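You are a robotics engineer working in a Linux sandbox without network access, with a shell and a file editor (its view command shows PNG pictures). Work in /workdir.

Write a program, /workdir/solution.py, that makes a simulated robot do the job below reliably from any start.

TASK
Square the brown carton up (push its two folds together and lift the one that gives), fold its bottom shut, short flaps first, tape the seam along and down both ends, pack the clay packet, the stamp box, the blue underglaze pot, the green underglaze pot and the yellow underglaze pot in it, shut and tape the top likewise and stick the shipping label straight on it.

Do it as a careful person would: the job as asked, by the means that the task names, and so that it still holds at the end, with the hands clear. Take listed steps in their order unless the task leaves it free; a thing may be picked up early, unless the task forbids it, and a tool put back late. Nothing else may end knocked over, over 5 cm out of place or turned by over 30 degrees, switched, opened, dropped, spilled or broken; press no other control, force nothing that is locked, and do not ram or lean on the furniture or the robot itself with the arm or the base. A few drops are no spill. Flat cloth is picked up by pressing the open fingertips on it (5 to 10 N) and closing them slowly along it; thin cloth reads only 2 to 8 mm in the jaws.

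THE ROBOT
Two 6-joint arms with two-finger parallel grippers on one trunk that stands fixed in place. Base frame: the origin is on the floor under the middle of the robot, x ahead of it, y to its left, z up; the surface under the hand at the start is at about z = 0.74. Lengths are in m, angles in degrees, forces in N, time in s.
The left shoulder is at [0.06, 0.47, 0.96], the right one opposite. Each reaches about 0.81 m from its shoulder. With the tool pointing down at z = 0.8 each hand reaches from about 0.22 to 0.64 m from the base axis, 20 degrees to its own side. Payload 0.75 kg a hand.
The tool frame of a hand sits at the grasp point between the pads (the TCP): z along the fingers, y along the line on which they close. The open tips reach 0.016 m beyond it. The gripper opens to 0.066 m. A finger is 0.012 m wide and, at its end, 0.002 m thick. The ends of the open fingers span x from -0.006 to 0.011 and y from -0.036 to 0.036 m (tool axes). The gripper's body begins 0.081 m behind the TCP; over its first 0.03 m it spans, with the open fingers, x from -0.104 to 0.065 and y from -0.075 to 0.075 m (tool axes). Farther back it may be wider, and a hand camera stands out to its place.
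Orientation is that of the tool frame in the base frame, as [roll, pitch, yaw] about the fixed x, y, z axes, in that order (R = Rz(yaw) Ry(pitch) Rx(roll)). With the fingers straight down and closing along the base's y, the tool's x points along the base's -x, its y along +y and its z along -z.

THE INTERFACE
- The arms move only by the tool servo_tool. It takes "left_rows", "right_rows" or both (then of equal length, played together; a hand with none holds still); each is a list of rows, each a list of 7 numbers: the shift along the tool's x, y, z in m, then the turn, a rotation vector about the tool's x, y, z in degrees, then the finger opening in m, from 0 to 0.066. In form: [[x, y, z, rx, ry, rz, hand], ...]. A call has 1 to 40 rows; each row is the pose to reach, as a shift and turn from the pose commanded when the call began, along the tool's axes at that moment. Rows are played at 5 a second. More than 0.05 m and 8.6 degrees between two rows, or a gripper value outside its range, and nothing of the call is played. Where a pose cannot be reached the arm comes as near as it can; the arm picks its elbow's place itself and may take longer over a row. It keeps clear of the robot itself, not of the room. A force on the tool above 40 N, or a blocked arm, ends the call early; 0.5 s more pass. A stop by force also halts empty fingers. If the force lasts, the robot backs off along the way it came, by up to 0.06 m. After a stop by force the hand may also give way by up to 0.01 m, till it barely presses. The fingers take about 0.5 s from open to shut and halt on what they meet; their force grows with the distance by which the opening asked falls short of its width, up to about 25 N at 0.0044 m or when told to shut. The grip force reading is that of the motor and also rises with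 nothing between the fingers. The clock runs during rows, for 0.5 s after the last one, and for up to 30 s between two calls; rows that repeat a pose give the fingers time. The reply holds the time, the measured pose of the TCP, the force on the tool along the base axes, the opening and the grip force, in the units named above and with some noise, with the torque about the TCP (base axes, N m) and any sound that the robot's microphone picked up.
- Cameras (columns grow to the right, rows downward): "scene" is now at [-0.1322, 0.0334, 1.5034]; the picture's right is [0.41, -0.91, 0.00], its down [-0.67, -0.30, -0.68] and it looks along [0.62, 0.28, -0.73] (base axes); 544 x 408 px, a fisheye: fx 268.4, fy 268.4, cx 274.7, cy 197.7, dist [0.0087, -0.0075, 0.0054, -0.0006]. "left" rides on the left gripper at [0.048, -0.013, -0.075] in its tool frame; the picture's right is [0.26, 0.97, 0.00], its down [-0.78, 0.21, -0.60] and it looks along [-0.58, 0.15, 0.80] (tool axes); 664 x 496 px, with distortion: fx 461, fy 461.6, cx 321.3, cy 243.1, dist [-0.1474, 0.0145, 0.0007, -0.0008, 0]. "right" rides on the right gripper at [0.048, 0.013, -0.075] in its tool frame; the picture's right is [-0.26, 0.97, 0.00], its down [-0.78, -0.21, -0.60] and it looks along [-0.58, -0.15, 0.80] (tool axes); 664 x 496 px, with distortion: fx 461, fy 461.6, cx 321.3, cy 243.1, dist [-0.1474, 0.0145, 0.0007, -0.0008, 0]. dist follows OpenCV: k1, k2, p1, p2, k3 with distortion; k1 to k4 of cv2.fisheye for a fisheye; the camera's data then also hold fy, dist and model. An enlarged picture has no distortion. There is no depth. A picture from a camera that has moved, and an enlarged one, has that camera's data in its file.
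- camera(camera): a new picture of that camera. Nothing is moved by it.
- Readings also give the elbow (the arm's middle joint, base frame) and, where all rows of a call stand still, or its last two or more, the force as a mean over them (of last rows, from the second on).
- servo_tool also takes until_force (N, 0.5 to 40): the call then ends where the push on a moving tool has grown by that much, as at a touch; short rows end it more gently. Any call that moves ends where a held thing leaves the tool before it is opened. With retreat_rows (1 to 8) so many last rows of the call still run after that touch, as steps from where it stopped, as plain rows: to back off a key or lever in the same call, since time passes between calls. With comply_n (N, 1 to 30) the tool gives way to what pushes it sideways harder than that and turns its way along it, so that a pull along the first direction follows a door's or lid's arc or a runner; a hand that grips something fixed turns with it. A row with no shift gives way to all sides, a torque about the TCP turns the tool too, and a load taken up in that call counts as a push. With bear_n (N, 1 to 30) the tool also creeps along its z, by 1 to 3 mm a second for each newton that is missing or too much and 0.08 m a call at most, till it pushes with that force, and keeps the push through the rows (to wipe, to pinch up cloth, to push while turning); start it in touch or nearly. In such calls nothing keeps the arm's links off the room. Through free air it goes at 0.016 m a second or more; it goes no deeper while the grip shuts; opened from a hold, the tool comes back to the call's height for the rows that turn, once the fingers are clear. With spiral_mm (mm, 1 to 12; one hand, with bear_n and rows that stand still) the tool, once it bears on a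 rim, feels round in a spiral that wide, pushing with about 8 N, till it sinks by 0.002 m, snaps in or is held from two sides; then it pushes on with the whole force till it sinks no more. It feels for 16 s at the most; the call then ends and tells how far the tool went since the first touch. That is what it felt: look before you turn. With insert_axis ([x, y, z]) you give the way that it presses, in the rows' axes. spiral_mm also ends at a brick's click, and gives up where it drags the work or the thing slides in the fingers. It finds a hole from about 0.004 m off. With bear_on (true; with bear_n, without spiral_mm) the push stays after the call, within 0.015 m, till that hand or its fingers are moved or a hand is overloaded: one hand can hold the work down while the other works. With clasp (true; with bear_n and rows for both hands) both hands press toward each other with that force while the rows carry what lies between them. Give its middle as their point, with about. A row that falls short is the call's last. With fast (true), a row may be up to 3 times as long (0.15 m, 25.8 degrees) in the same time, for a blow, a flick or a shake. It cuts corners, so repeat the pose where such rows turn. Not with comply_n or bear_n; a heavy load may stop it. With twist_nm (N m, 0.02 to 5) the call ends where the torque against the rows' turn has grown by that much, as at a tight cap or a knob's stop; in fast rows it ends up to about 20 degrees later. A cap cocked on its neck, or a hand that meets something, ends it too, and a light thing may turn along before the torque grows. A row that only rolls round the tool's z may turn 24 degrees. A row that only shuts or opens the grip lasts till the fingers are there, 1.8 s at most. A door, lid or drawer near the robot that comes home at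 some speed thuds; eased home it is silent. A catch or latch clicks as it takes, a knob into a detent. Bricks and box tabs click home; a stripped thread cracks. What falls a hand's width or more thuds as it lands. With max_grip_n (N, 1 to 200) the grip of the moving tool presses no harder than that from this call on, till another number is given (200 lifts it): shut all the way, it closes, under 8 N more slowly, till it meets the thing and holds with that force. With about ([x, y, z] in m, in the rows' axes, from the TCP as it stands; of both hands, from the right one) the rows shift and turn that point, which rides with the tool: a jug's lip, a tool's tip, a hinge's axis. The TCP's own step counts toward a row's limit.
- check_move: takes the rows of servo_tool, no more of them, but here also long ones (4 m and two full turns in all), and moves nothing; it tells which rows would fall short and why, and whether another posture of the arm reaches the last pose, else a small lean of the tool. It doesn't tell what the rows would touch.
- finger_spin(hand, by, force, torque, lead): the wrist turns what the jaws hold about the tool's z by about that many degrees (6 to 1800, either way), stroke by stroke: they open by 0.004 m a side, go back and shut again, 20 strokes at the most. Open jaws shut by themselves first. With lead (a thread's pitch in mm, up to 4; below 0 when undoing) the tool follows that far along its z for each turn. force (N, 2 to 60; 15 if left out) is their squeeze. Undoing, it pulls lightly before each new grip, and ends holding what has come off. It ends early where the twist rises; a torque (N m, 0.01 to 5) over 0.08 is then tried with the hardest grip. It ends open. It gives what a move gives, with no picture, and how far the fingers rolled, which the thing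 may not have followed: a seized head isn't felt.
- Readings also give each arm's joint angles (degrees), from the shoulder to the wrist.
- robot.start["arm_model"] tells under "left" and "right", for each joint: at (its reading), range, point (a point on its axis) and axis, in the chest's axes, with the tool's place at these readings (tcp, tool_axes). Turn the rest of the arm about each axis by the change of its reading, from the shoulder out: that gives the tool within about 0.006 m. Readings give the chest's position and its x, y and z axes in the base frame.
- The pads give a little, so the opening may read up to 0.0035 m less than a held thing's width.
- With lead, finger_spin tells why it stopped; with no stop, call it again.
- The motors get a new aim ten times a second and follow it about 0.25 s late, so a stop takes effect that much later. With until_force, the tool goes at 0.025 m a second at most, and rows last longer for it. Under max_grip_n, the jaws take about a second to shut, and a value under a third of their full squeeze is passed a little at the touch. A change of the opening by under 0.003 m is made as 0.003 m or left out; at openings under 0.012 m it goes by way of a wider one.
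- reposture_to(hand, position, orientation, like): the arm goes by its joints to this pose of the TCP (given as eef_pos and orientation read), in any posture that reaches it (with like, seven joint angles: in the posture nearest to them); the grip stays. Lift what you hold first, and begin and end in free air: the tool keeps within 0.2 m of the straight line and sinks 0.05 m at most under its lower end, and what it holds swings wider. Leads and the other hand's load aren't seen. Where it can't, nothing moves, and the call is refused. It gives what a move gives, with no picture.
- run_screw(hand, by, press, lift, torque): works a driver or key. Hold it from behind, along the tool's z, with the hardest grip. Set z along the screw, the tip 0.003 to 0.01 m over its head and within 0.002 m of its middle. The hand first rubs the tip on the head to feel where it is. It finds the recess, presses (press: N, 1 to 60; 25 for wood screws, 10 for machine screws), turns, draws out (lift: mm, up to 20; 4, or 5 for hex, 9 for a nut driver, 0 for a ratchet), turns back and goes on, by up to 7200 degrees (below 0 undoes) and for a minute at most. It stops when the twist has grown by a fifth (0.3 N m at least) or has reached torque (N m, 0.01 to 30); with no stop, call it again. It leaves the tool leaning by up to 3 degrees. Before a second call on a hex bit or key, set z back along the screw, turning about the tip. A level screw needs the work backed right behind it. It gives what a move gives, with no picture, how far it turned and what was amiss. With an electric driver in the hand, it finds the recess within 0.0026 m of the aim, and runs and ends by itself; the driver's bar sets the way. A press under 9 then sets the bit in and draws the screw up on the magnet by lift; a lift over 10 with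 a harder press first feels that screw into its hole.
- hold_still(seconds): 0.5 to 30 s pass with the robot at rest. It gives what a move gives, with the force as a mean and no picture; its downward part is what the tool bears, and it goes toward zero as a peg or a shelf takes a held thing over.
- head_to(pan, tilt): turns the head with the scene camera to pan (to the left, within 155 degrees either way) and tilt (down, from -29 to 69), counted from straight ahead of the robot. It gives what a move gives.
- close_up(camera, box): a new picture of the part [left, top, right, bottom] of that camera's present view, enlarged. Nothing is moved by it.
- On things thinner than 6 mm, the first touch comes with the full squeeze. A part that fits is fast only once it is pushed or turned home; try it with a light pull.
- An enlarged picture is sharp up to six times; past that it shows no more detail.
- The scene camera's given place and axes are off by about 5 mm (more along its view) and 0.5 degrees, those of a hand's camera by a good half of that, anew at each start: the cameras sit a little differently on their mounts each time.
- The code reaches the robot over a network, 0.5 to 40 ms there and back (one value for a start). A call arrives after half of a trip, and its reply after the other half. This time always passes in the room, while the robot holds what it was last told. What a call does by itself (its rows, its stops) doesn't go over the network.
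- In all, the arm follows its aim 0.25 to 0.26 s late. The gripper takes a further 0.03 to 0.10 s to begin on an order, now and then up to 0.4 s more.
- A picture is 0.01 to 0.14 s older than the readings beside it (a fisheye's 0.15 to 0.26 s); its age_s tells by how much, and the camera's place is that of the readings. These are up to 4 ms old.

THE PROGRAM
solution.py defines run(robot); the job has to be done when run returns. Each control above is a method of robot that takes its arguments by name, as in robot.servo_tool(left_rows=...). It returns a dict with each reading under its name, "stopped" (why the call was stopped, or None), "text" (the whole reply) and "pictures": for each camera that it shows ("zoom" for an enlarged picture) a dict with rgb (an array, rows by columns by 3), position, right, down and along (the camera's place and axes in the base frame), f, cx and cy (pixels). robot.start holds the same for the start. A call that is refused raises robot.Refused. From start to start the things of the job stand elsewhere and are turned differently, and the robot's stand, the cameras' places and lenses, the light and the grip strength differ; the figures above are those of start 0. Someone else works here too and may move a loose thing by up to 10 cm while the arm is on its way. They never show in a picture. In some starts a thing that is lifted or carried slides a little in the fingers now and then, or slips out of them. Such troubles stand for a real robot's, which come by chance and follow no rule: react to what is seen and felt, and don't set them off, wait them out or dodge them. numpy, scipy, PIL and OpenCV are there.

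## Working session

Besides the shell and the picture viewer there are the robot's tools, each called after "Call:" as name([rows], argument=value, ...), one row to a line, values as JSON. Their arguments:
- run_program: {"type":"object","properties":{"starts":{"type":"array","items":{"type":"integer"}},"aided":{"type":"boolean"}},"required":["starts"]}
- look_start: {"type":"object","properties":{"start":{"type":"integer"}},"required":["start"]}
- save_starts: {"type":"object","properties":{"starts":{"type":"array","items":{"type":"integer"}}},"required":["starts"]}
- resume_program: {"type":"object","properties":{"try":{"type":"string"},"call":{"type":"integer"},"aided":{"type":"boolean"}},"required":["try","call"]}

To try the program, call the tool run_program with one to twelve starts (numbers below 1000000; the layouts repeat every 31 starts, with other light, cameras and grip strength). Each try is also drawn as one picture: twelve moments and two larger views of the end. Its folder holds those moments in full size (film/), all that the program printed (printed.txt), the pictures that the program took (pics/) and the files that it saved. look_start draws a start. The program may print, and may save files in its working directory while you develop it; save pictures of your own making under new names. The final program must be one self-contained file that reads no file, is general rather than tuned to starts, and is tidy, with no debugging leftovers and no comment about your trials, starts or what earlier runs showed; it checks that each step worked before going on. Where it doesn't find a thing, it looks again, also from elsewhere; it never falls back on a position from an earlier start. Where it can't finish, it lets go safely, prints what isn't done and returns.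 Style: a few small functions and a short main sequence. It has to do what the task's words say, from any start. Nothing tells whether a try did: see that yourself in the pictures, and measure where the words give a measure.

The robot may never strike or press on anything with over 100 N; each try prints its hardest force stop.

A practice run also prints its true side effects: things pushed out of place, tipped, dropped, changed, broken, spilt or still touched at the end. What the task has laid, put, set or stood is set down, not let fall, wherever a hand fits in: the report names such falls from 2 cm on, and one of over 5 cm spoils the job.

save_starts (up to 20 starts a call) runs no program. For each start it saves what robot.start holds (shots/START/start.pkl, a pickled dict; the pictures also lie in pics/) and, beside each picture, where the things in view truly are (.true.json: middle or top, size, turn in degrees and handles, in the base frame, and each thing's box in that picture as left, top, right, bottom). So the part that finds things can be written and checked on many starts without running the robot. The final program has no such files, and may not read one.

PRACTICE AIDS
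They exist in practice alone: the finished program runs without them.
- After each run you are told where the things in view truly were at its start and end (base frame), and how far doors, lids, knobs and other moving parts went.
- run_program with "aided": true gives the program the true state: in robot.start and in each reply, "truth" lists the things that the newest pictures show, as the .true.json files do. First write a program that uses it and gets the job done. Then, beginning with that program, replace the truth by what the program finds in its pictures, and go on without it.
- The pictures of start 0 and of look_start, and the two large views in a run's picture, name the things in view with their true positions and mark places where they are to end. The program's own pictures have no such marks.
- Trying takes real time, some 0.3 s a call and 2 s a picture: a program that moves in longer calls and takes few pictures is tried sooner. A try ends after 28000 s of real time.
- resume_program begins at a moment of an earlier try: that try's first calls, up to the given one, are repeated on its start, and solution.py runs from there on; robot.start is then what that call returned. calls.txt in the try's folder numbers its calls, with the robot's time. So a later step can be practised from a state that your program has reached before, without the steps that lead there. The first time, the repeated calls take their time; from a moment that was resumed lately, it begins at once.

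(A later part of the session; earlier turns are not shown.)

```bash
cd /workdir && cat dev/p1_sight.py
```

```text
# ---------------------------------------------------------------- fitting shapes to pictures

# Points on a thing's edges, the edges' directions, the two faces that meet there, and points on its faces.
Shape = namedtuple('Shape', 'points tangents faces body')
# Where a thing stands, how it is turned, and how well its shape fits there (0 to 1).
Place = namedtuple('Place', 'p yaw score', defaults=(1,))


def line(a, b, count, face=Z, other=None):
    points = a + (b - a) * (np.arange(count)[:, None] + 0.5) / count
    return Shape(points, np.tile(unit(b - a), (count, 1)), np.tile([face, face if other is None else other], (count, 1, 1)), np.zeros((0, 3)))


def joined(*shapes):
    return Shape(*map(np.concatenate, zip(*shapes)))


def outline(corners, count):
    """A level polygon, seen from above."""
    shape = joined(*(line(a, b, count) for a, b in zip(corners, np.roll(corners, -1, axis=0))))
    middle = np.mean(corners, axis=0)
    return shape._replace(body=np.concatenate([middle + (shape.points[::2] - middle) * k for k in (0.5, 0.85)]))


def oblong(length, width, z, centre=ZERO):
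    return np.array([centre + (length * i / 2, width * j / 2, z) for i, j in ((1, 1), (-1, 1), (-1, -1), (1, -1))])


def disc(radius, centre):
    return outline(np.array([centre + heading(a) * radius for a in range(0, 360, 12)]), 1)


def walls(length, width, height, count):
    """The feet and the upright edges of a box on the table."""
    feet, out = oblong(length, width, TABLE), (Y, -X, -Y, X)
    shape = joined(*(line(feet[i], feet[(i + 1) % 4], count, out[i]) for i in range(4)),
                   *(line(feet[i], feet[i] + Z * height, count, out[i], out[i - 1]) for i in range(4)))
    return shape._replace(body=shape.points[:4 * count] * (0.8, 0.8, 1) + Z * height * 0.4)


def cuboid(length, width, height, count=6):
    return joined(outline(oblong(length, width, TABLE + height), count), walls(length, width, height, count // 2))


def hue_mask(picture, hues, saturations, values=(0.15, 2)):
    h, s, v = cv2.split(cv2.cvtColor(smooth(picture), cv2.COLOR_RGB2HSV))
    return (abs(wrap(h - np.mean(hues))) <= np.ptp(hues) / 2) & (s >= saturations[0]) & (s <= saturations[1]) & (v > values[0]) & (v < values[1])


def smooth(picture):
    return cv2.GaussianBlur(picture['rgb'].astype(np.float32) / 255, (0, 0), 0.8)


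def coloured(picture, colour):
    """The mask of one of the COLOURS. The green of the pot is told from the table's by how much purer it is."""
    mask = hue_mask(picture, *COLOURS[colour])
    if colour == 'green':
        purity = np.log(smooth(picture)[..., 1] + 0.05) - np.log(smooth(picture)[..., 0] + 0.05)
        table = coloured(picture, 'table')
        mask &= purity > 0.13 + (np.median(purity[table]) if table.mean() > 0.05 else 0.1)
    return mask


COLOURS = {'table': ((58, 175), (0.07, 0.45)), 'card': ((26, 44), (0.33, 0.75)), 'orange': ((16, 38), (0.55, 1), (0.3, 2)),
           'red': ((-12, 13), (0.5, 1)), 'yellow': ((45, 66), (0.33, 1), (0.35, 2)), 'green': ((105, 170), (0.22, 1)),
           'blue': ((205, 250), (0.3, 1), (0.25, 2)), 'white': ((0, 360), (0, 0.09), (0.58, 2))}


def sampled(picture, image, points):
    """The image's values at these points of space; zero outside it."""
    pixels = project(picture, points).astype(np.float32).reshape(-1, points.shape[-2], 2)
    parts = [cv2.remap(image, part, None, cv2.INTER_LINEAR) for part in np.array_split(pixels, len(pixels) // 30000 + 1)]
    return np.concatenate(parts).reshape(points.shape[:-1] + image.shape[2:])


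def placed(vectors, yaws):
    c, s = (f(yaws).reshape((-1,) + (1,) * (vectors.ndim - 1)) for f in (cos, sin))
    x, y, z = np.moveaxis(vectors, -1, 0)
    return np.stack([c * x - s * y, s * x + c * y, z + 0 * c], axis=-1)


def contrast(picture, image, points, tangents, gap):
    """How much the two sides of each edge differ (0 to 1); what is hidden or out of view counts as undecided."""
    across = np.cross(tangents, points - picture['position'])
    across *= gap / np.linalg.norm(across, axis=-1, keepdims=True)
    a, b = (sampled(picture, image, points + side) for side in (across, -across))
    step = np.linalg.norm(a - b, axis=-1)
    return np.where(np.minimum(a[..., 0], b[..., 0]) <= 0, 0.35, step / (step + 12))


def features(picture, colour):
    """Lightness (below zero on the robot), two axes of colour and the mask of the colour looked for."""
    mask = cv2.GaussianBlur(coloured(picture, colour).astype(np.float32), (0, 0), 0.8)
    lab = cv2.cvtColor(smooth(picture), cv2.COLOR_RGB2Lab)
    robot = ((lab[..., 0] < 36) & (np.linalg.norm(lab[..., 1:], axis=-1) < 4.5) & (colour != 'white')).astype(np.uint8)
    robot = cv2.morphologyEx(robot, cv2.MORPH_OPEN, np.ones((4, 4)))
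    if picture['position'][2] > 1.4:
        cv2.fillPoly(robot, [project(picture, outline(PLATE * (0.5, 1, 1) + X * PLATE[0, 0] / 2, 12).points).astype(np.int32)], 1)
    lab[cv2.dilate(robot, np.ones((5, 5))) > 0, 0] = -1000
    return np.dstack([lab * np.float32([0.6, 1, 1]), mask * 15])


def rate(picture, image, shape, poses, gap):
    shift = (poses * (1, 1, 0))[:, None]
    points, tangents, faces, body = (placed(part, poses[:, 2]) for part in shape)
    seen = np.einsum('knfi,kni->knf', faces, picture['position'] - points - shift).max(axis=-1) > 0
    edges = np.sum(contrast(picture, image, points + shift, tangents, gap) * seen, axis=1) / seen.sum(axis=1)
    return 0.75 * edges + 0.25 * sampled(picture, image, body + shift)[..., 3].mean(axis=1) / 15


def fit(picture, shape, colour, guesses, span, turn):
    """The Place at which the shape fits best, within span and turn of one of the guesses."""
    image, radius = features(picture, colour), np.linalg.norm(shape.points[:, :2], axis=1).max()
    gap = np.clip(radius / 12, 0.003, 0.008)
    step = vec(gap, gap, np.degrees(gap / radius) * (turn > 0)) * 1.3

    def around(poses, counts):
        grid = np.stack(np.meshgrid(*(np.arange(-n, n + 1) for n in counts)), axis=-1).reshape(-1, 3)
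        return (poses[:, None] + grid * step).reshape(-1, 3)

    poses = around(np.array([(*g.p[:2], g.yaw) for g in guesses]), np.round(vec(span, span, turn) / np.maximum(step, 1e-9)))
    pixel = norm(guesses[0].p - picture['position']) / picture['f']
    for keep in (30, 12, 5, 2, 1):
        scores = np.concatenate([rate(picture, image, shape, part, max(gap, 1.2 * pixel)) for part in np.array_split(poses, len(poses) // 1500 + 1)])
        best = poses[np.argsort(-scores)[:keep]]
        step, gap = step / 2, max(gap / 2, 0.001)
        poses = np.unique(around(best, (1, 1, int(turn > 0))).round(6), axis=0)
    return Place(level(best[0], TABLE), best[0, 2], scores.max())


def blobs(picture, colour, z, least, most=1):
    """Places on the level z of the patches of that colour and size (m2), the largest first."""
    _, _, stats, middles = cv2.connectedComponentsWithStats(coloured(picture, colour).astype(np.uint8))
    points = on_level(picture, middles, z)
    areas = stats[:, cv2.CC_STAT_AREA] * np.sum((points - picture['position']) ** 2, axis=1) / picture['f'] ** 2
    return [Place(points[i], 0) for i in np.argsort(-areas) if i and least < areas[i] < most]


# ---------------------------------------------------------------- the head's camera

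# The robot's own base plate, on which the camera's place and colour cast are checked.
PLATE = oblong(0.4184, 1.2008, 0.8364, vec(-0.03, 0, 0))


def calibration(picture):
    """The shift, the turn and the colour gains that make the plate in the picture look as it is."""
    points, tangents, _, _ = joined(*(line(PLATE[i], PLATE[(i + 1) % 4], n) for i, n in enumerate((25, 40, 25, 60))))
    image = cv2.cvtColor(smooth(picture), cv2.COLOR_RGB2Lab)
    out, offsets, arms = np.cross(tangents, Z), np.linspace(-0.025, 0.025, 101), points - picture['position']
    profiles = np.mean([sampled(picture, image, (points + tangents * along)[:, None] + out[:, None] * offsets[:, None])
                        for along in np.linspace(-0.012, 0.012, 9)], axis=0)
    profiles = cv2.GaussianBlur(profiles, (9, 1), 2)
    steps = np.linalg.norm(profiles[:, 4:] - profiles[:, :-4], axis=-1)
    peaks = (steps[:, 1:-1] > 1.3) & (steps[:, 1:-1] >= steps[:, 2:]) & (steps[:, 1:-1] >= steps[:, :-2])
    misses = offsets[3:-3][peaks.argmax(axis=1)]
    normals = np.cross(tangents, arms)
    normals /= np.sum(normals * out, axis=1, keepdims=True)
    rows = np.hstack([normals * 0.005, np.cross(arms, normals) * np.radians(0.5)])
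    good = (profiles[..., 0].min(axis=1) > 0) & peaks.any(axis=1)
    error = least_squares(lambda e: np.r_[(rows @ e + misses)[good] / 0.001, e * 0.7], np.zeros(6), loss='cauchy').x
    grey = np.median(sampled(picture, smooth(picture), outline(oblong(0.14, 0.5, 0.833, X * 0.1), 12).body[None])[0], axis=0)
    return error[:3] * 0.005, turned(error[3:] * 0.5), np.float32(grey.mean() / grey)


def corrected(picture, shift=ZERO, turn=np.eye(3), gains=1):
    glare = np.clip((picture['rgb'].astype(np.float32) - 215) / 40, 0, 1)
    rgb = np.minimum(picture['rgb'] * (gains + (np.maximum(gains, 1) - gains) * glare), 255)
    return dict(picture, rgb=rgb, position=picture['position'] + shift,
                **{axis: turn @ picture[axis] for axis in ('right', 'down', 'along')})


# ---------------------------------------------------------------- finding the things

FLAT = outline(oblong(0.376, 0.259, TABLE + 0.009), 14)
LABEL = outline(oblong(0.114, 0.076, TABLE + 0.075), 10)
HUB = vec(0.129, 0.026, 0)
GUN = joined(disc(0.054, Z * 0.793)._replace(body=np.zeros((0, 3))), disc(0.0375, Z * 0.796), outline(oblong(0.13, 0.021, 0.784, vec(0.005, 0, 0) - HUB), 10))

# The width is what the jaws take, at the height grasp.
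Kind = namedtuple('Kind', 'width length height grasp weight colour')
GOODS = {'stamp box': Kind(0.05, 0.075, 0.032, 0.031, 0.6, 'orange'), 'clay packet': Kind(0.052, 0.085, 0.038, 0.031, 3, 'white'),
         **{colour + ' pot': Kind(0.042, 0.042, 0.046, 0.038, 0.8, colour) for colour in ('yellow', 'blue', 'green')}}


def from_above(picture, colour, xs, ys):
    """The mask of a colour on a grid of the table's level."""
    return sampled(picture, coloured(picture, colour).astype(np.float32), np.stack(np.broadcast_arrays(xs[:, None], ys, TABLE), axis=-1)) > 0.5


def find_table(picture):
    """The near edge and the left edge of the work table."""
    xs, ys = np.arange(0.2, 0.7, 0.004), np.arange(-0.5, 0.6, 0.004)
    green = from_above(picture, 'table', xs, ys)
    near = xs[np.argmax(green[:, ys < 0.22].mean(axis=1) > 0.2)]
    return near, ys[green[(xs > near) & (xs < near + 0.3)].mean(axis=0) > 0.3].max(initial=0)


def best_fit(picture, shape, colour, guesses, span, turn, least=0.45):
    place = fit(picture, shape, colour, guesses[:5], span, turn) if guesses else None
    return place if place and place.score > least else None


def find_flat(picture, near, left):
    xs, ys = np.arange(near, near + 0.42, 0.005), np.arange(-0.65, left, 0.005)
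    i, j = np.nonzero(from_above(picture, 'card', xs, ys))
    guesses = [Place(vec(np.median(xs[i]), np.median(ys[j]), TABLE), -70)] if len(i) > 1000 else []
    return best_fit(picture, FLAT, 'card', guesses, 0.06, 90)


def find_label(picture):
    guesses = [g for g in blobs(picture, 'white', LABEL.points[0, 2], 0.002, 0.012) if 0.4 < g.p[0] < 0.8 and -0.15 < g.p[1] < 0.4]
    return best_fit(picture, LABEL, 'white', guesses, 0.03, 50, 0.55)


def find_gun(picture):
    guesses = [g for g in blobs(picture, 'red', 0.796, 0.0015) if g.p[1] < -0.25]
    place = best_fit(picture, GUN, 'red', guesses, 0.015, 70)
    return place and place._replace(p=level(place.p - rot(Z, place.yaw) @ HUB, TABLE + 0.029))


def fit_good(picture, name, guesses, span, turn):
    kind = GOODS[name]
    if kind.width == kind.length:
        return best_fit(picture, disc(kind.width / 2, Z * (TABLE + kind.height)), kind.colour, guesses, span, 0, 0.55)
    return best_fit(picture, cuboid(kind.width, kind.length, kind.height), kind.colour, guesses, span, turn, 0.4)


def find_good(picture, name, allowed):
    """Where one of the goods stands, among the points that are allowed."""
    orange = GOODS[name].colour == 'orange'
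    guesses = [g for g in blobs(picture, GOODS[name].colour, TABLE + 0.03, 0.0002 if orange else 0.0005, 0.008) if allowed(g.p)]
    return fit_good(picture, name, guesses, 0.04 if orange else 0.02, 90)


# A thing on the table that hands and carton are to stay clear of; its length lies along yaw.
Block = namedtuple('Block', 'p yaw length width height')


def clearance(points, blocks):
    """The least distance of the points from the blocks; below zero inside."""
    least = 1
    for block in blocks:
        q = abs((np.reshape(points, (-1, 3)) - level(block.p, TABLE)) @ rot(Z, block.yaw)) - (block.length / 2, block.width / 2, block.height)
        least = min(least, np.min(np.linalg.norm(np.maximum(q, 0), axis=1) + np.minimum(q.max(axis=1), 0)))
    return least


class Bench:
    """What has been seen of the table and the things on it."""

    def __init__(self, bot):
        self.bot, self.goods = bot, {}
        bot.rest(*bot.arms)
        bot.look()
        self.near, self.left = find_table(bot.scene)
        self.label = bot.find('label', find_label, vec(self.near + 0.33, self.left - 0.18, TABLE + 0.07), 0.22)
        self.see_gun()
        self.see_flat()
        picture = bot.zoom(vec(self.near + 0.2, self.left - 0.22, TABLE), 0.34)
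        for name in GOODS:
            self.goods[name] = self.seek(picture, name) or self.see_good(name)

    def see_gun(self):
        self.gun = self.bot.find('tape gun', find_gun, vec(self.near + 0.23, self.left - 0.84, TABLE), 0.3, [self.bot.right])
        return self.gun

    def see_flat(self):
        self.flat = self.bot.find('carton', lambda picture: find_flat(picture, self.near, self.left),
                                  vec(self.near + 0.19, self.left - 0.5, TABLE), 0.38, self.bot.arms)
        return self.flat

    def seek(self, picture, name):
        last = self.goods.get(name)

        def allowed(p):
            on_table = 0.2 < p[0] < self.near + 0.43 and -0.35 < p[1] < self.left
            return (on_table or (last and norm((p - last.p)[:2]) < 0.14)) and clearance(level(p, TABLE), self.blocks(name)) > 0.005
        return find_good(picture, name, allowed)

    def see_good(self, name, free=()):
        last = self.goods.get(name)
        point, radius = (last.p, 0.2) if last else (vec(self.near + 0.2, self.left - 0.3, TABLE), 0.4)
        self.goods[name] = self.bot.find(name, lambda picture: self.seek(picture, name), point, radius, free)
        return self.goods[name]

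    def feeder(self):
        return Block(self.label.p + heading(self.label.yaw) * 0.014, self.label.yaw, 0.145, 0.12, 0.078)

    def blocks(self, but=None):
        return [self.feeder()] + [Block(place.p, place.yaw, *GOODS[name][:3]) for name, place in self.goods.items() if name != but]
```

```bash
cd /workdir && cat dev/p2_flat.py dev/p2_moves.py dev/p3_flaps.py dev/p4_tape.py
```

```text
# ---------------------------------------------------------------- the flat carton

FLAT_TOP = TABLE + 0.009


def on_flat(flat, point):
    return level(flat.p + rot(Z, flat.yaw) @ point, FLAT_TOP)


def pressing(arm, point, force, rise=0.0, opening=0.02):
    """Both fingertips on point, the hand as upright as its reach allows."""
    return arm.touch(point + Z * rise, frame(-Z, x=level(arm.shoulder - point)), opening, -Z * force)


def slide_flat(bot, flat, goal, spots):
    """Press the fingertips on {arm: spot of the carton} and slide it to goal."""
    path = [Place(flat.p + (goal.p - flat.p) * min(1, 1.5 * k), flat.yaw + (goal.yaw - flat.yaw) * k) for k in np.linspace(0, 1, 10)]

    def ways(at, force, rise=0.0):
        return {arm: pressing(arm, on_flat(at, spot), force, rise) for arm, spot in spots.items()}

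    bot.swing(ways(flat, 0, 0.14))
    bot.fly(ways(flat, 0, 0.025))
    bot.move(together([ways(flat, 8)] + [ways(at, 8) for at in path]), 0.07)
    log('   slid', *spots)
    bot.fly(together([ways(goal, 0), ways(goal, 0, 0.14)]))


# ---------------------------------------------------------------- moving the upright carton

LENGTH, WIDTH, HEIGHT, FLAP, BOARD = 0.22, 0.15, 0.104, 0.075, 0.0035
DIAGONAL, SLANT = 0.1383, 34.7
CLASP_DEPTH = 0.066

# The upright carton: the middle of its upper rim, the way along the seam (to the left) and the way across it.
Box = namedtuple('Box', 'top t s')


def box_at(top, degrees):
    return Box(top, heading(degrees), heading(degrees - 90))


def together(steps):
    return {arm: [step[arm] for step in steps] for arm in steps[0]}


def clasp(bot, centre, direction, roll, force=0, gap=0.0, tilt=6):
    """The open jaws astride two opposite corners; at roll 0 the cameras are up, at -180 down."""
    ways = {}
    for arm in bot.arms:
        out = heading(direction) * arm.sign
        R = rot(np.cross(out, Z), tilt) @ rot(heading(direction), roll) @ frame(-out, x=Z)
        ways[arm] = at_tip(centre + out * (DIAGONAL - 0.02 + gap), R, 0.04, -out * force)
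    return ways


def along_short_flaps(bot, box, angle, radius, opening, lift=0):
    """Each hand along a short flap that leans outward by angle, the flap between its jaws."""
    ways = {}
    for arm in bot.arms:
        out = box.t * arm.sign
        along = Z * cos(angle) + out * sin(angle)
        ways[arm] = Way(box.top - Z * 0.004 + out * LENGTH / 2 + along * radius, frame(-along, x=-box.s), opening, Z * lift)
    return ways


def only(arms, ways):
    return {arm: ways[arm] for arm in arms}


def pinch_short_flaps(bot, arms, box, angle):
    bot.swing(only(arms, along_short_flaps(bot, box, angle, 0.14, OPEN)))
    bot.fly(only(arms, along_short_flaps(bot, box, angle, 0.055, OPEN)), 0.1)
    bot.move({arm: [Way(grip=grip) for grip in (0.045, 0.03, 0.02, 0.012, 0, 0, 0)] for arm in arms})


def bend_short_flaps(bot, box, start, end):
    bot.move(together([along_short_flaps(bot, box, angle, 0.055, 0) for angle in np.linspace(start, end, 6)]), 0.06)


def drag(bot, box, goal, lift):
    """Move the carton by its upright short flaps."""
    turn = azimuth(goal.t) - azimuth(box.t)
    path = [box_at(box.top + (goal.top - box.top) * k + Z * 0.003, azimuth(box.t) + turn * k) for k in np.linspace(0, 1, 5)]
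    bot.move(together([along_short_flaps(bot, at, 0, 0.055, 0, lift) for at in path] + [along_short_flaps(bot, goal, 0, 0.055, 0)]), 0.06)


def let_go_of_short_flaps(bot, arms, box, angle):
    bot.move(only(arms, together([along_short_flaps(bot, box, angle, radius, opening)
                                  for radius, opening in ((0.055, 0.02), (0.055, 0.04), (0.055, 0.06), (0.14, 0.06))])), 0.1)


# ---------------------------------------------------------------- the flaps

def hook(arm, hinge, way, angle, radius, R, opening, force, gap):
    """The jaws astride a flap that is bent toward way by angle, the hind fingertip gap behind its middle."""
    behind = Z * sin(angle) - way * cos(angle)
    ahead = R[:, 1] * np.sign(R[:, 1] @ way)
    tip = hinge + (Z * cos(angle) + way * sin(angle)) * radius + behind * gap
    return arm.touch(tip + ahead * opening / 2, R, opening, -behind * force)


def on_short_flaps(bot, box, angle, radius, slope, opening, force=0, gap=0.004):
    hinge = box.top - Z * 0.004 + box.s * 0.008
    return {arm: hook(arm, hinge + box.t * arm.sign * LENGTH / 2, -box.t * arm.sign, angle, radius,
                      rot(box.t, -6) @ frame(sloped(-box.t * arm.sign, slope), x=-box.s), opening, force, gap)
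            for arm in bot.arms}


def on_long_flaps(bot, box, side, angle, radius, slope, opening, force=0, gap=0.004):
    return {arm: hook(arm, box.top + box.s * arm.sign * WIDTH / 2 + box.t * arm.sign * 0.012, box.s * arm.sign * side, angle, radius,
                      frame(sloped(-box.t * arm.sign, slope), x=box.t), opening, force, gap)
            for arm in bot.arms}


def spread_long_flaps(bot, box, angle, seconds):
    """Bend both long flaps outward; they stay at about half that angle."""
    bot.swing(on_long_flaps(bot, box, 1, 0, 0.125, 60, 0.06, gap=0.028))
    bot.fly(on_long_flaps(bot, box, 1, 0, 0.052, 60, 0.06, gap=0.028))
    bot.move(together([on_long_flaps(bot, box, 1, a, 0.052, 60, 0.046, 2, 0) for a in np.linspace(0, angle, 5)]), 0.06)
    bot.call('hold_still', seconds=seconds)
    bot.angles()
    bot.fly(together([on_long_flaps(bot, box, 1, angle * share, radius, 60, 0.05, gap=0.018)
                      for share, radius in ((0.75, 0.052), (0.5, 0.052), (0.3, 0.125))]), 0.1)


def fold_short_flaps(bot, box):
    """Fold both short flaps far into the carton and hold them till they spring back no farther than level."""
    bot.swing(on_short_flaps(bot, box, 0, 0.125, 75, 0.06, gap=0.032))
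    bot.fly(on_short_flaps(bot, box, 0, 0.052, 75, 0.06, gap=0.032))
    bot.move(together([on_short_flaps(bot, box, *pose) for pose in
                       ((0, 0.052, 75, 0.036, 0, 0.016), (0, 0.052, 72, 0.036, 1), (30, 0.052, 70, 0.036, 2), (60, 0.048, 68, 0.03, 2),
                        (90, 0.042, 68, 0.02, 3), (120, 0.04, 76, 0.014, 3), (145, 0.038, 86, 0.014, 4), (170, 0.038, 94, 0.014, 6))]), 0.06)
    bot.call('hold_still', seconds=8)
    bot.angles(); bot.zoom(box.top, .25)
    bot.move(together([on_short_flaps(bot, box, angle, radius, slope, 0.014, 0, 0.012) for angle, radius, slope in
                       ((140, 0.038, 86), (105, 0.035, 76), (40, 0.06, 72), (10, 0.125, 72))]))


def fold_long_flaps(bot, box):
    """Get under both long flaps from outside and fold them shut."""
    outside = on_long_flaps(bot, box, -1, -80, 0.104, 60, 0, gap=0)
    bot.swing({arm: way._replace(p=level(way.p, box.top[2] + 0.125)) for arm, way in outside.items()})
    bot.fly(outside, 0.1)
    bot.move(together([on_long_flaps(bot, box, -1, angle, radius, slope, 0, force) for angle, radius, slope, force in
                       ((-75, 0.06, 60, 0), (-35, 0.056, 60, 0), (0, 0.054, 60, 1), (30, 0.052, 60, 3), (60, 0.05, 58, 4), (92, 0.05, 56, 8))]), 0.06)
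    bot.call('hold_still', seconds=8)
    bot.angles(); bot.zoom(box.top, .25)


def hold_long_flaps(bot, box):
    """The left hand slides along its flap and spreads its fingers over the seam, to hold both flaps down."""
    left, right = bot.arms
    R = frame(sloped(-box.t, 56), x=box.t)
    spot = level(box.top + box.t * 0.08, left.tip()[2])
    bot.move({left: [Way(push=-Z * 3)] + [at_tip(spot + box.s * (0.024 - opening / 2), R, opening) for opening in (0, 0.016, 0.032, 0.048)]}, 0.04)
    bot.move({left: Way(push=-Z * 11)})
    bot.fly({right: [Way(push=ZERO), Way(right.goal.p - box.t * 0.08 + Z * 0.08)]})


# ---------------------------------------------------------------- the tape gun

# The gun's axes: x from the middle of the handle to the nose, z up as it lies on its side.
ROLLER, NOSE, GUN_MIDDLE = vec(0.235, -0.033, 0), vec(0.247, 0, -0.029), vec(0.11, 0.01, 0)
PIVOT = 36
GUN_GRIP = Way(vec(0.035, 0, -0.002), frame(sloped(X, 90 - PIVOT), x=X))


def with_gun(point, place, axes, grip=0, push=None, held=GUN_GRIP):
    """The waypoint that brings that point of the gun to place."""
    return Way(place + axes @ (held.p - point), axes @ held.R, grip, push)


def on_its_nose(handle, yaw, tilt, grip=0, push=None):
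    """The gun tipped up from where it lies. Up to PIVOT it turns between the fingers of the upright hand."""
    way = with_gun(NOSE, handle + rot(Z, yaw) @ NOSE, rot(Z, yaw) @ rot(Y, tilt), grip, push)
    return way._replace(R=rot(Z, yaw) @ rot(Y, max(tilt, PIVOT)) @ GUN_GRIP.R)


def reachable_yaw(arm, handle, yaw):
    """The turn nearest to yaw at which the wrist can tip the gun up."""
    for change in sorted(range(-25, 26), key=abs):
        joints = [arm.solve(*on_its_nose(handle, yaw + change, tilt)[:2]) for tilt in (0, PIVOT, 50)]
        if all(q is not None and q[4] > 0 and abs(q[5] - joints[0][5]) < 90 for q in joints):
            return yaw + change
    raise Failure('the tape gun is out of reach')


def gun_aloft(box):
    return with_gun(GUN_GRIP.p, vec(0.4, -0.4, 1.14), rot(Z, azimuth(box.t) + 90) @ rot(Y, 55))


def take_gun(bot, handle, yaw, box):
    right = bot.right
    way = on_its_nose(handle, yaw, 0, 0.05)
    bot.swing({right: way._replace(p=way.p + Z * 0.2)})
    bot.fly({right: way._replace(p=way.p + Z * 0.04)})
    bot.fly({right: way}, 0.06)
    bot.move({right: [Way(grip=0)] * 7}, max_grip_n=12)
    bot.move({right: [on_its_nose(handle, yaw, tilt, 0, Z * 2.5) for tilt in (12, 24, PIVOT)]}, 0.06)
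    bot.move({right: [Way()] * 4}, max_grip_n=200)
    bot.move({right: on_its_nose(handle, yaw, 50)})
    right.hold(4.5, *(GUN_GRIP.R.T @ (point - GUN_GRIP.p) for point in (GUN_MIDDLE, ROLLER)))
    bot.fly({right: Way(right.goal.p + Z * 0.1, push=ZERO)})
    bot.swing({right: gun_aloft(box)})


def put_gun_back(bot, handle, yaw, box):
    right = bot.right
    way = on_its_nose(handle, yaw, 50)
    bot.fly({right: gun_aloft(box)})
    bot.swing({right: way._replace(p=way.p + Z * 0.1)})
    bot.move({right: [way._replace(p=way.p + Z * 0.03), on_its_nose(handle, yaw, PIVOT, 0, -Z * 2)]}, 0.06)
    right.hold(0, ZERO, ZERO)
    bot.move({right: [on_its_nose(handle, yaw, tilt, 0, -Z * 2) for tilt in (PIVOT, PIVOT, PIVOT, 24, 12, 0, 0)]}, 0.06, max_grip_n=12)
    bot.move({right: [Way(grip=0.05, push=ZERO)] * 3}, max_grip_n=200)
    bot.fly({right: Way(right.goal.p + Z * 0.2)})


class Roller:
    """Steers the gun's roller in the carton's axes: along the seam, across it and up."""

    def __init__(self, bot, box):
        self.bot, self.arm, self.top = bot, bot.right, box.top
        self.axes = np.column_stack([box.t, box.s, Z])
        self.at, self.pitch, self.push, self.held = None, None, ZERO, GUN_GRIP

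    def felt(self):
        return (self.arm.p + self.arm.R @ self.arm.lever - self.top) @ self.axes

    def way(self):
        """The handle is raised by pitch from the way that the gun rolls."""
        t, s, _ = self.axes.T
        x = -t * cos(self.pitch) - Z * sin(self.pitch)
        return with_gun(ROLLER, self.top + self.axes @ self.at, np.column_stack([x, np.cross(-s, x), -s]), 0, self.axes @ self.push, self.held)

    def go(self, step=ZERO, pitch=None, push=None, speed=0.045):
        self.at = self.at + step
        self.pitch = self.pitch if pitch is None else pitch
        self.push = self.push if push is None else push
        if not self.bot.move({self.arm: self.way()}, speed):
            raise Failure('the tape gun is stuck')
        rep(self.bot, Box(self.top, *self.axes.T[:2]), mm(self.at) + ' ' + str(self.pitch))

    def straighten(self):
        """Turn the hand by as much as the gun has turned in it."""
        off = true_roller(self.bot, Box(self.top, *self.axes.T[:2]))[1] - self.felt()[1]
        self.held = self.held._replace(R=rot(Y, -np.degrees(off / 0.2)) @ self.held.R)
        self.arm.lever = self.held.R.T @ (ROLLER - self.held.p)
        log('straighten', round(off * 1000), round(self.felt()[1] * 1000))

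    def bear(self, push):
        """Creep along push till the roller bears on the carton with that force."""
        way = unit(push)
        for _ in range(6):
            before = self.felt()
            self.go(way * ((before - self.at) @ way), push=push)
            if (self.felt() - before) @ way < 0.002:
                return
        raise Failure('the roller does not meet the carton')

    def anchor(self):
        """Press on till the tape is heard to take."""
        self.bot.heard.clear()
        for _ in range(12):
            self.go(X * 0.006, push=X * 3)
            if 'rip' in self.bot.heard:
                self.at[0] = self.felt()[0]
                return
        raise Failure('the tape does not take')

    def find_edge(self, step):
        """Roll on till the roller drops round the edge."""
        way = unit(self.push)
        for _ in range(12):
            self.go(step)
            if (self.felt() - self.at) @ way > 0.008:
                self.at = self.at + (self.felt() - self.at) * (1, 0, 1)
                return
        raise Failure('the roller does not come round the edge')


def roll_tape(bot, box):
    """Up the far end, along the seam and down the near end, the left hand keeping the carton shut and in place."""
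    left, right = bot.arms
    roller = Roller(bot, box)
    roller.at, roller.pitch = vec(-0.07, 0, 0.05), 100
    bot.fly({right: roller.way()}, 0.12)
    bot.zoom(box.top - box.t * 0.07, 0.13)
    roller.straighten()
    roller.go()
    roller.go(vec(-0.09, 0, 0), 104, speed=0.12)
    roller.go(vec(0, 0, -0.09), 108, speed=0.12)
    roller.anchor()
    roller.go(Z * 0.025, push=X * 5)
    roller.find_edge(Z * 0.007)
    roller.go(X * 0.015, 106, vec(1, 0, -3))
    roller.bear(-Z * 5)
    bot.zoom(box.top - box.t * 0.07, 0.13)
    roller.straighten()
    roller.go(X * 0.1, 82, vec(1, 0, -5))
    slant = frame(sloped(rot(Z, -39) @ -box.t, 50), x=-X)
    bot.fly({left: [Way(push=ZERO), Way(left.goal.p + Z * 0.03 + box.t * 0.02), Way(left.goal.p + Z * 0.05 + box.t * 0.06 + box.s * 0.12),
                    left.touch(box.top + box.s * 0.16 + Z * 0.05, slant, 0)]})
    roller.bear(-Z * 5)
    bot.zoom(box.top, 0.15)
    roller.straighten()
    roller.go(X * 0.045, 62, vec(1, 0, -4))
    roller.go(X * 0.025, 44, -Z * 3)
    spot = box.top - box.t * 0.02 + box.s * 0.02
    bot.fly({left: left.touch(spot + Z * 0.04, slant)})
    bot.move({left: left.touch(spot + Z * 0.003, slant, 0, -Z * 12)}, 0.04)
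    roller.go(X * 0.01, 30)
    roller.bear(-Z * 3)
    bot.zoom(box.top, 0.2)
    roller.find_edge(X * 0.007)
    roller.go(Z * 0.004, 28, -X * 2)
    roller.bear(-X * 5)
    roller.go(-Z * 0.02)
    roller.go(-Z * 0.02)
    roller.go(pitch=45)
    roller.go(pitch=60)
    roller.go(X * 0.04, push=ZERO, speed=0.1)
    roller.go(Z * 0.11, 75, speed=0.12)
    bot.fly({left: [Way(push=ZERO), Way(left.goal.p + Z * 0.03), Way(left.goal.p + Z * 0.1 + Y * 0.15)]})
```

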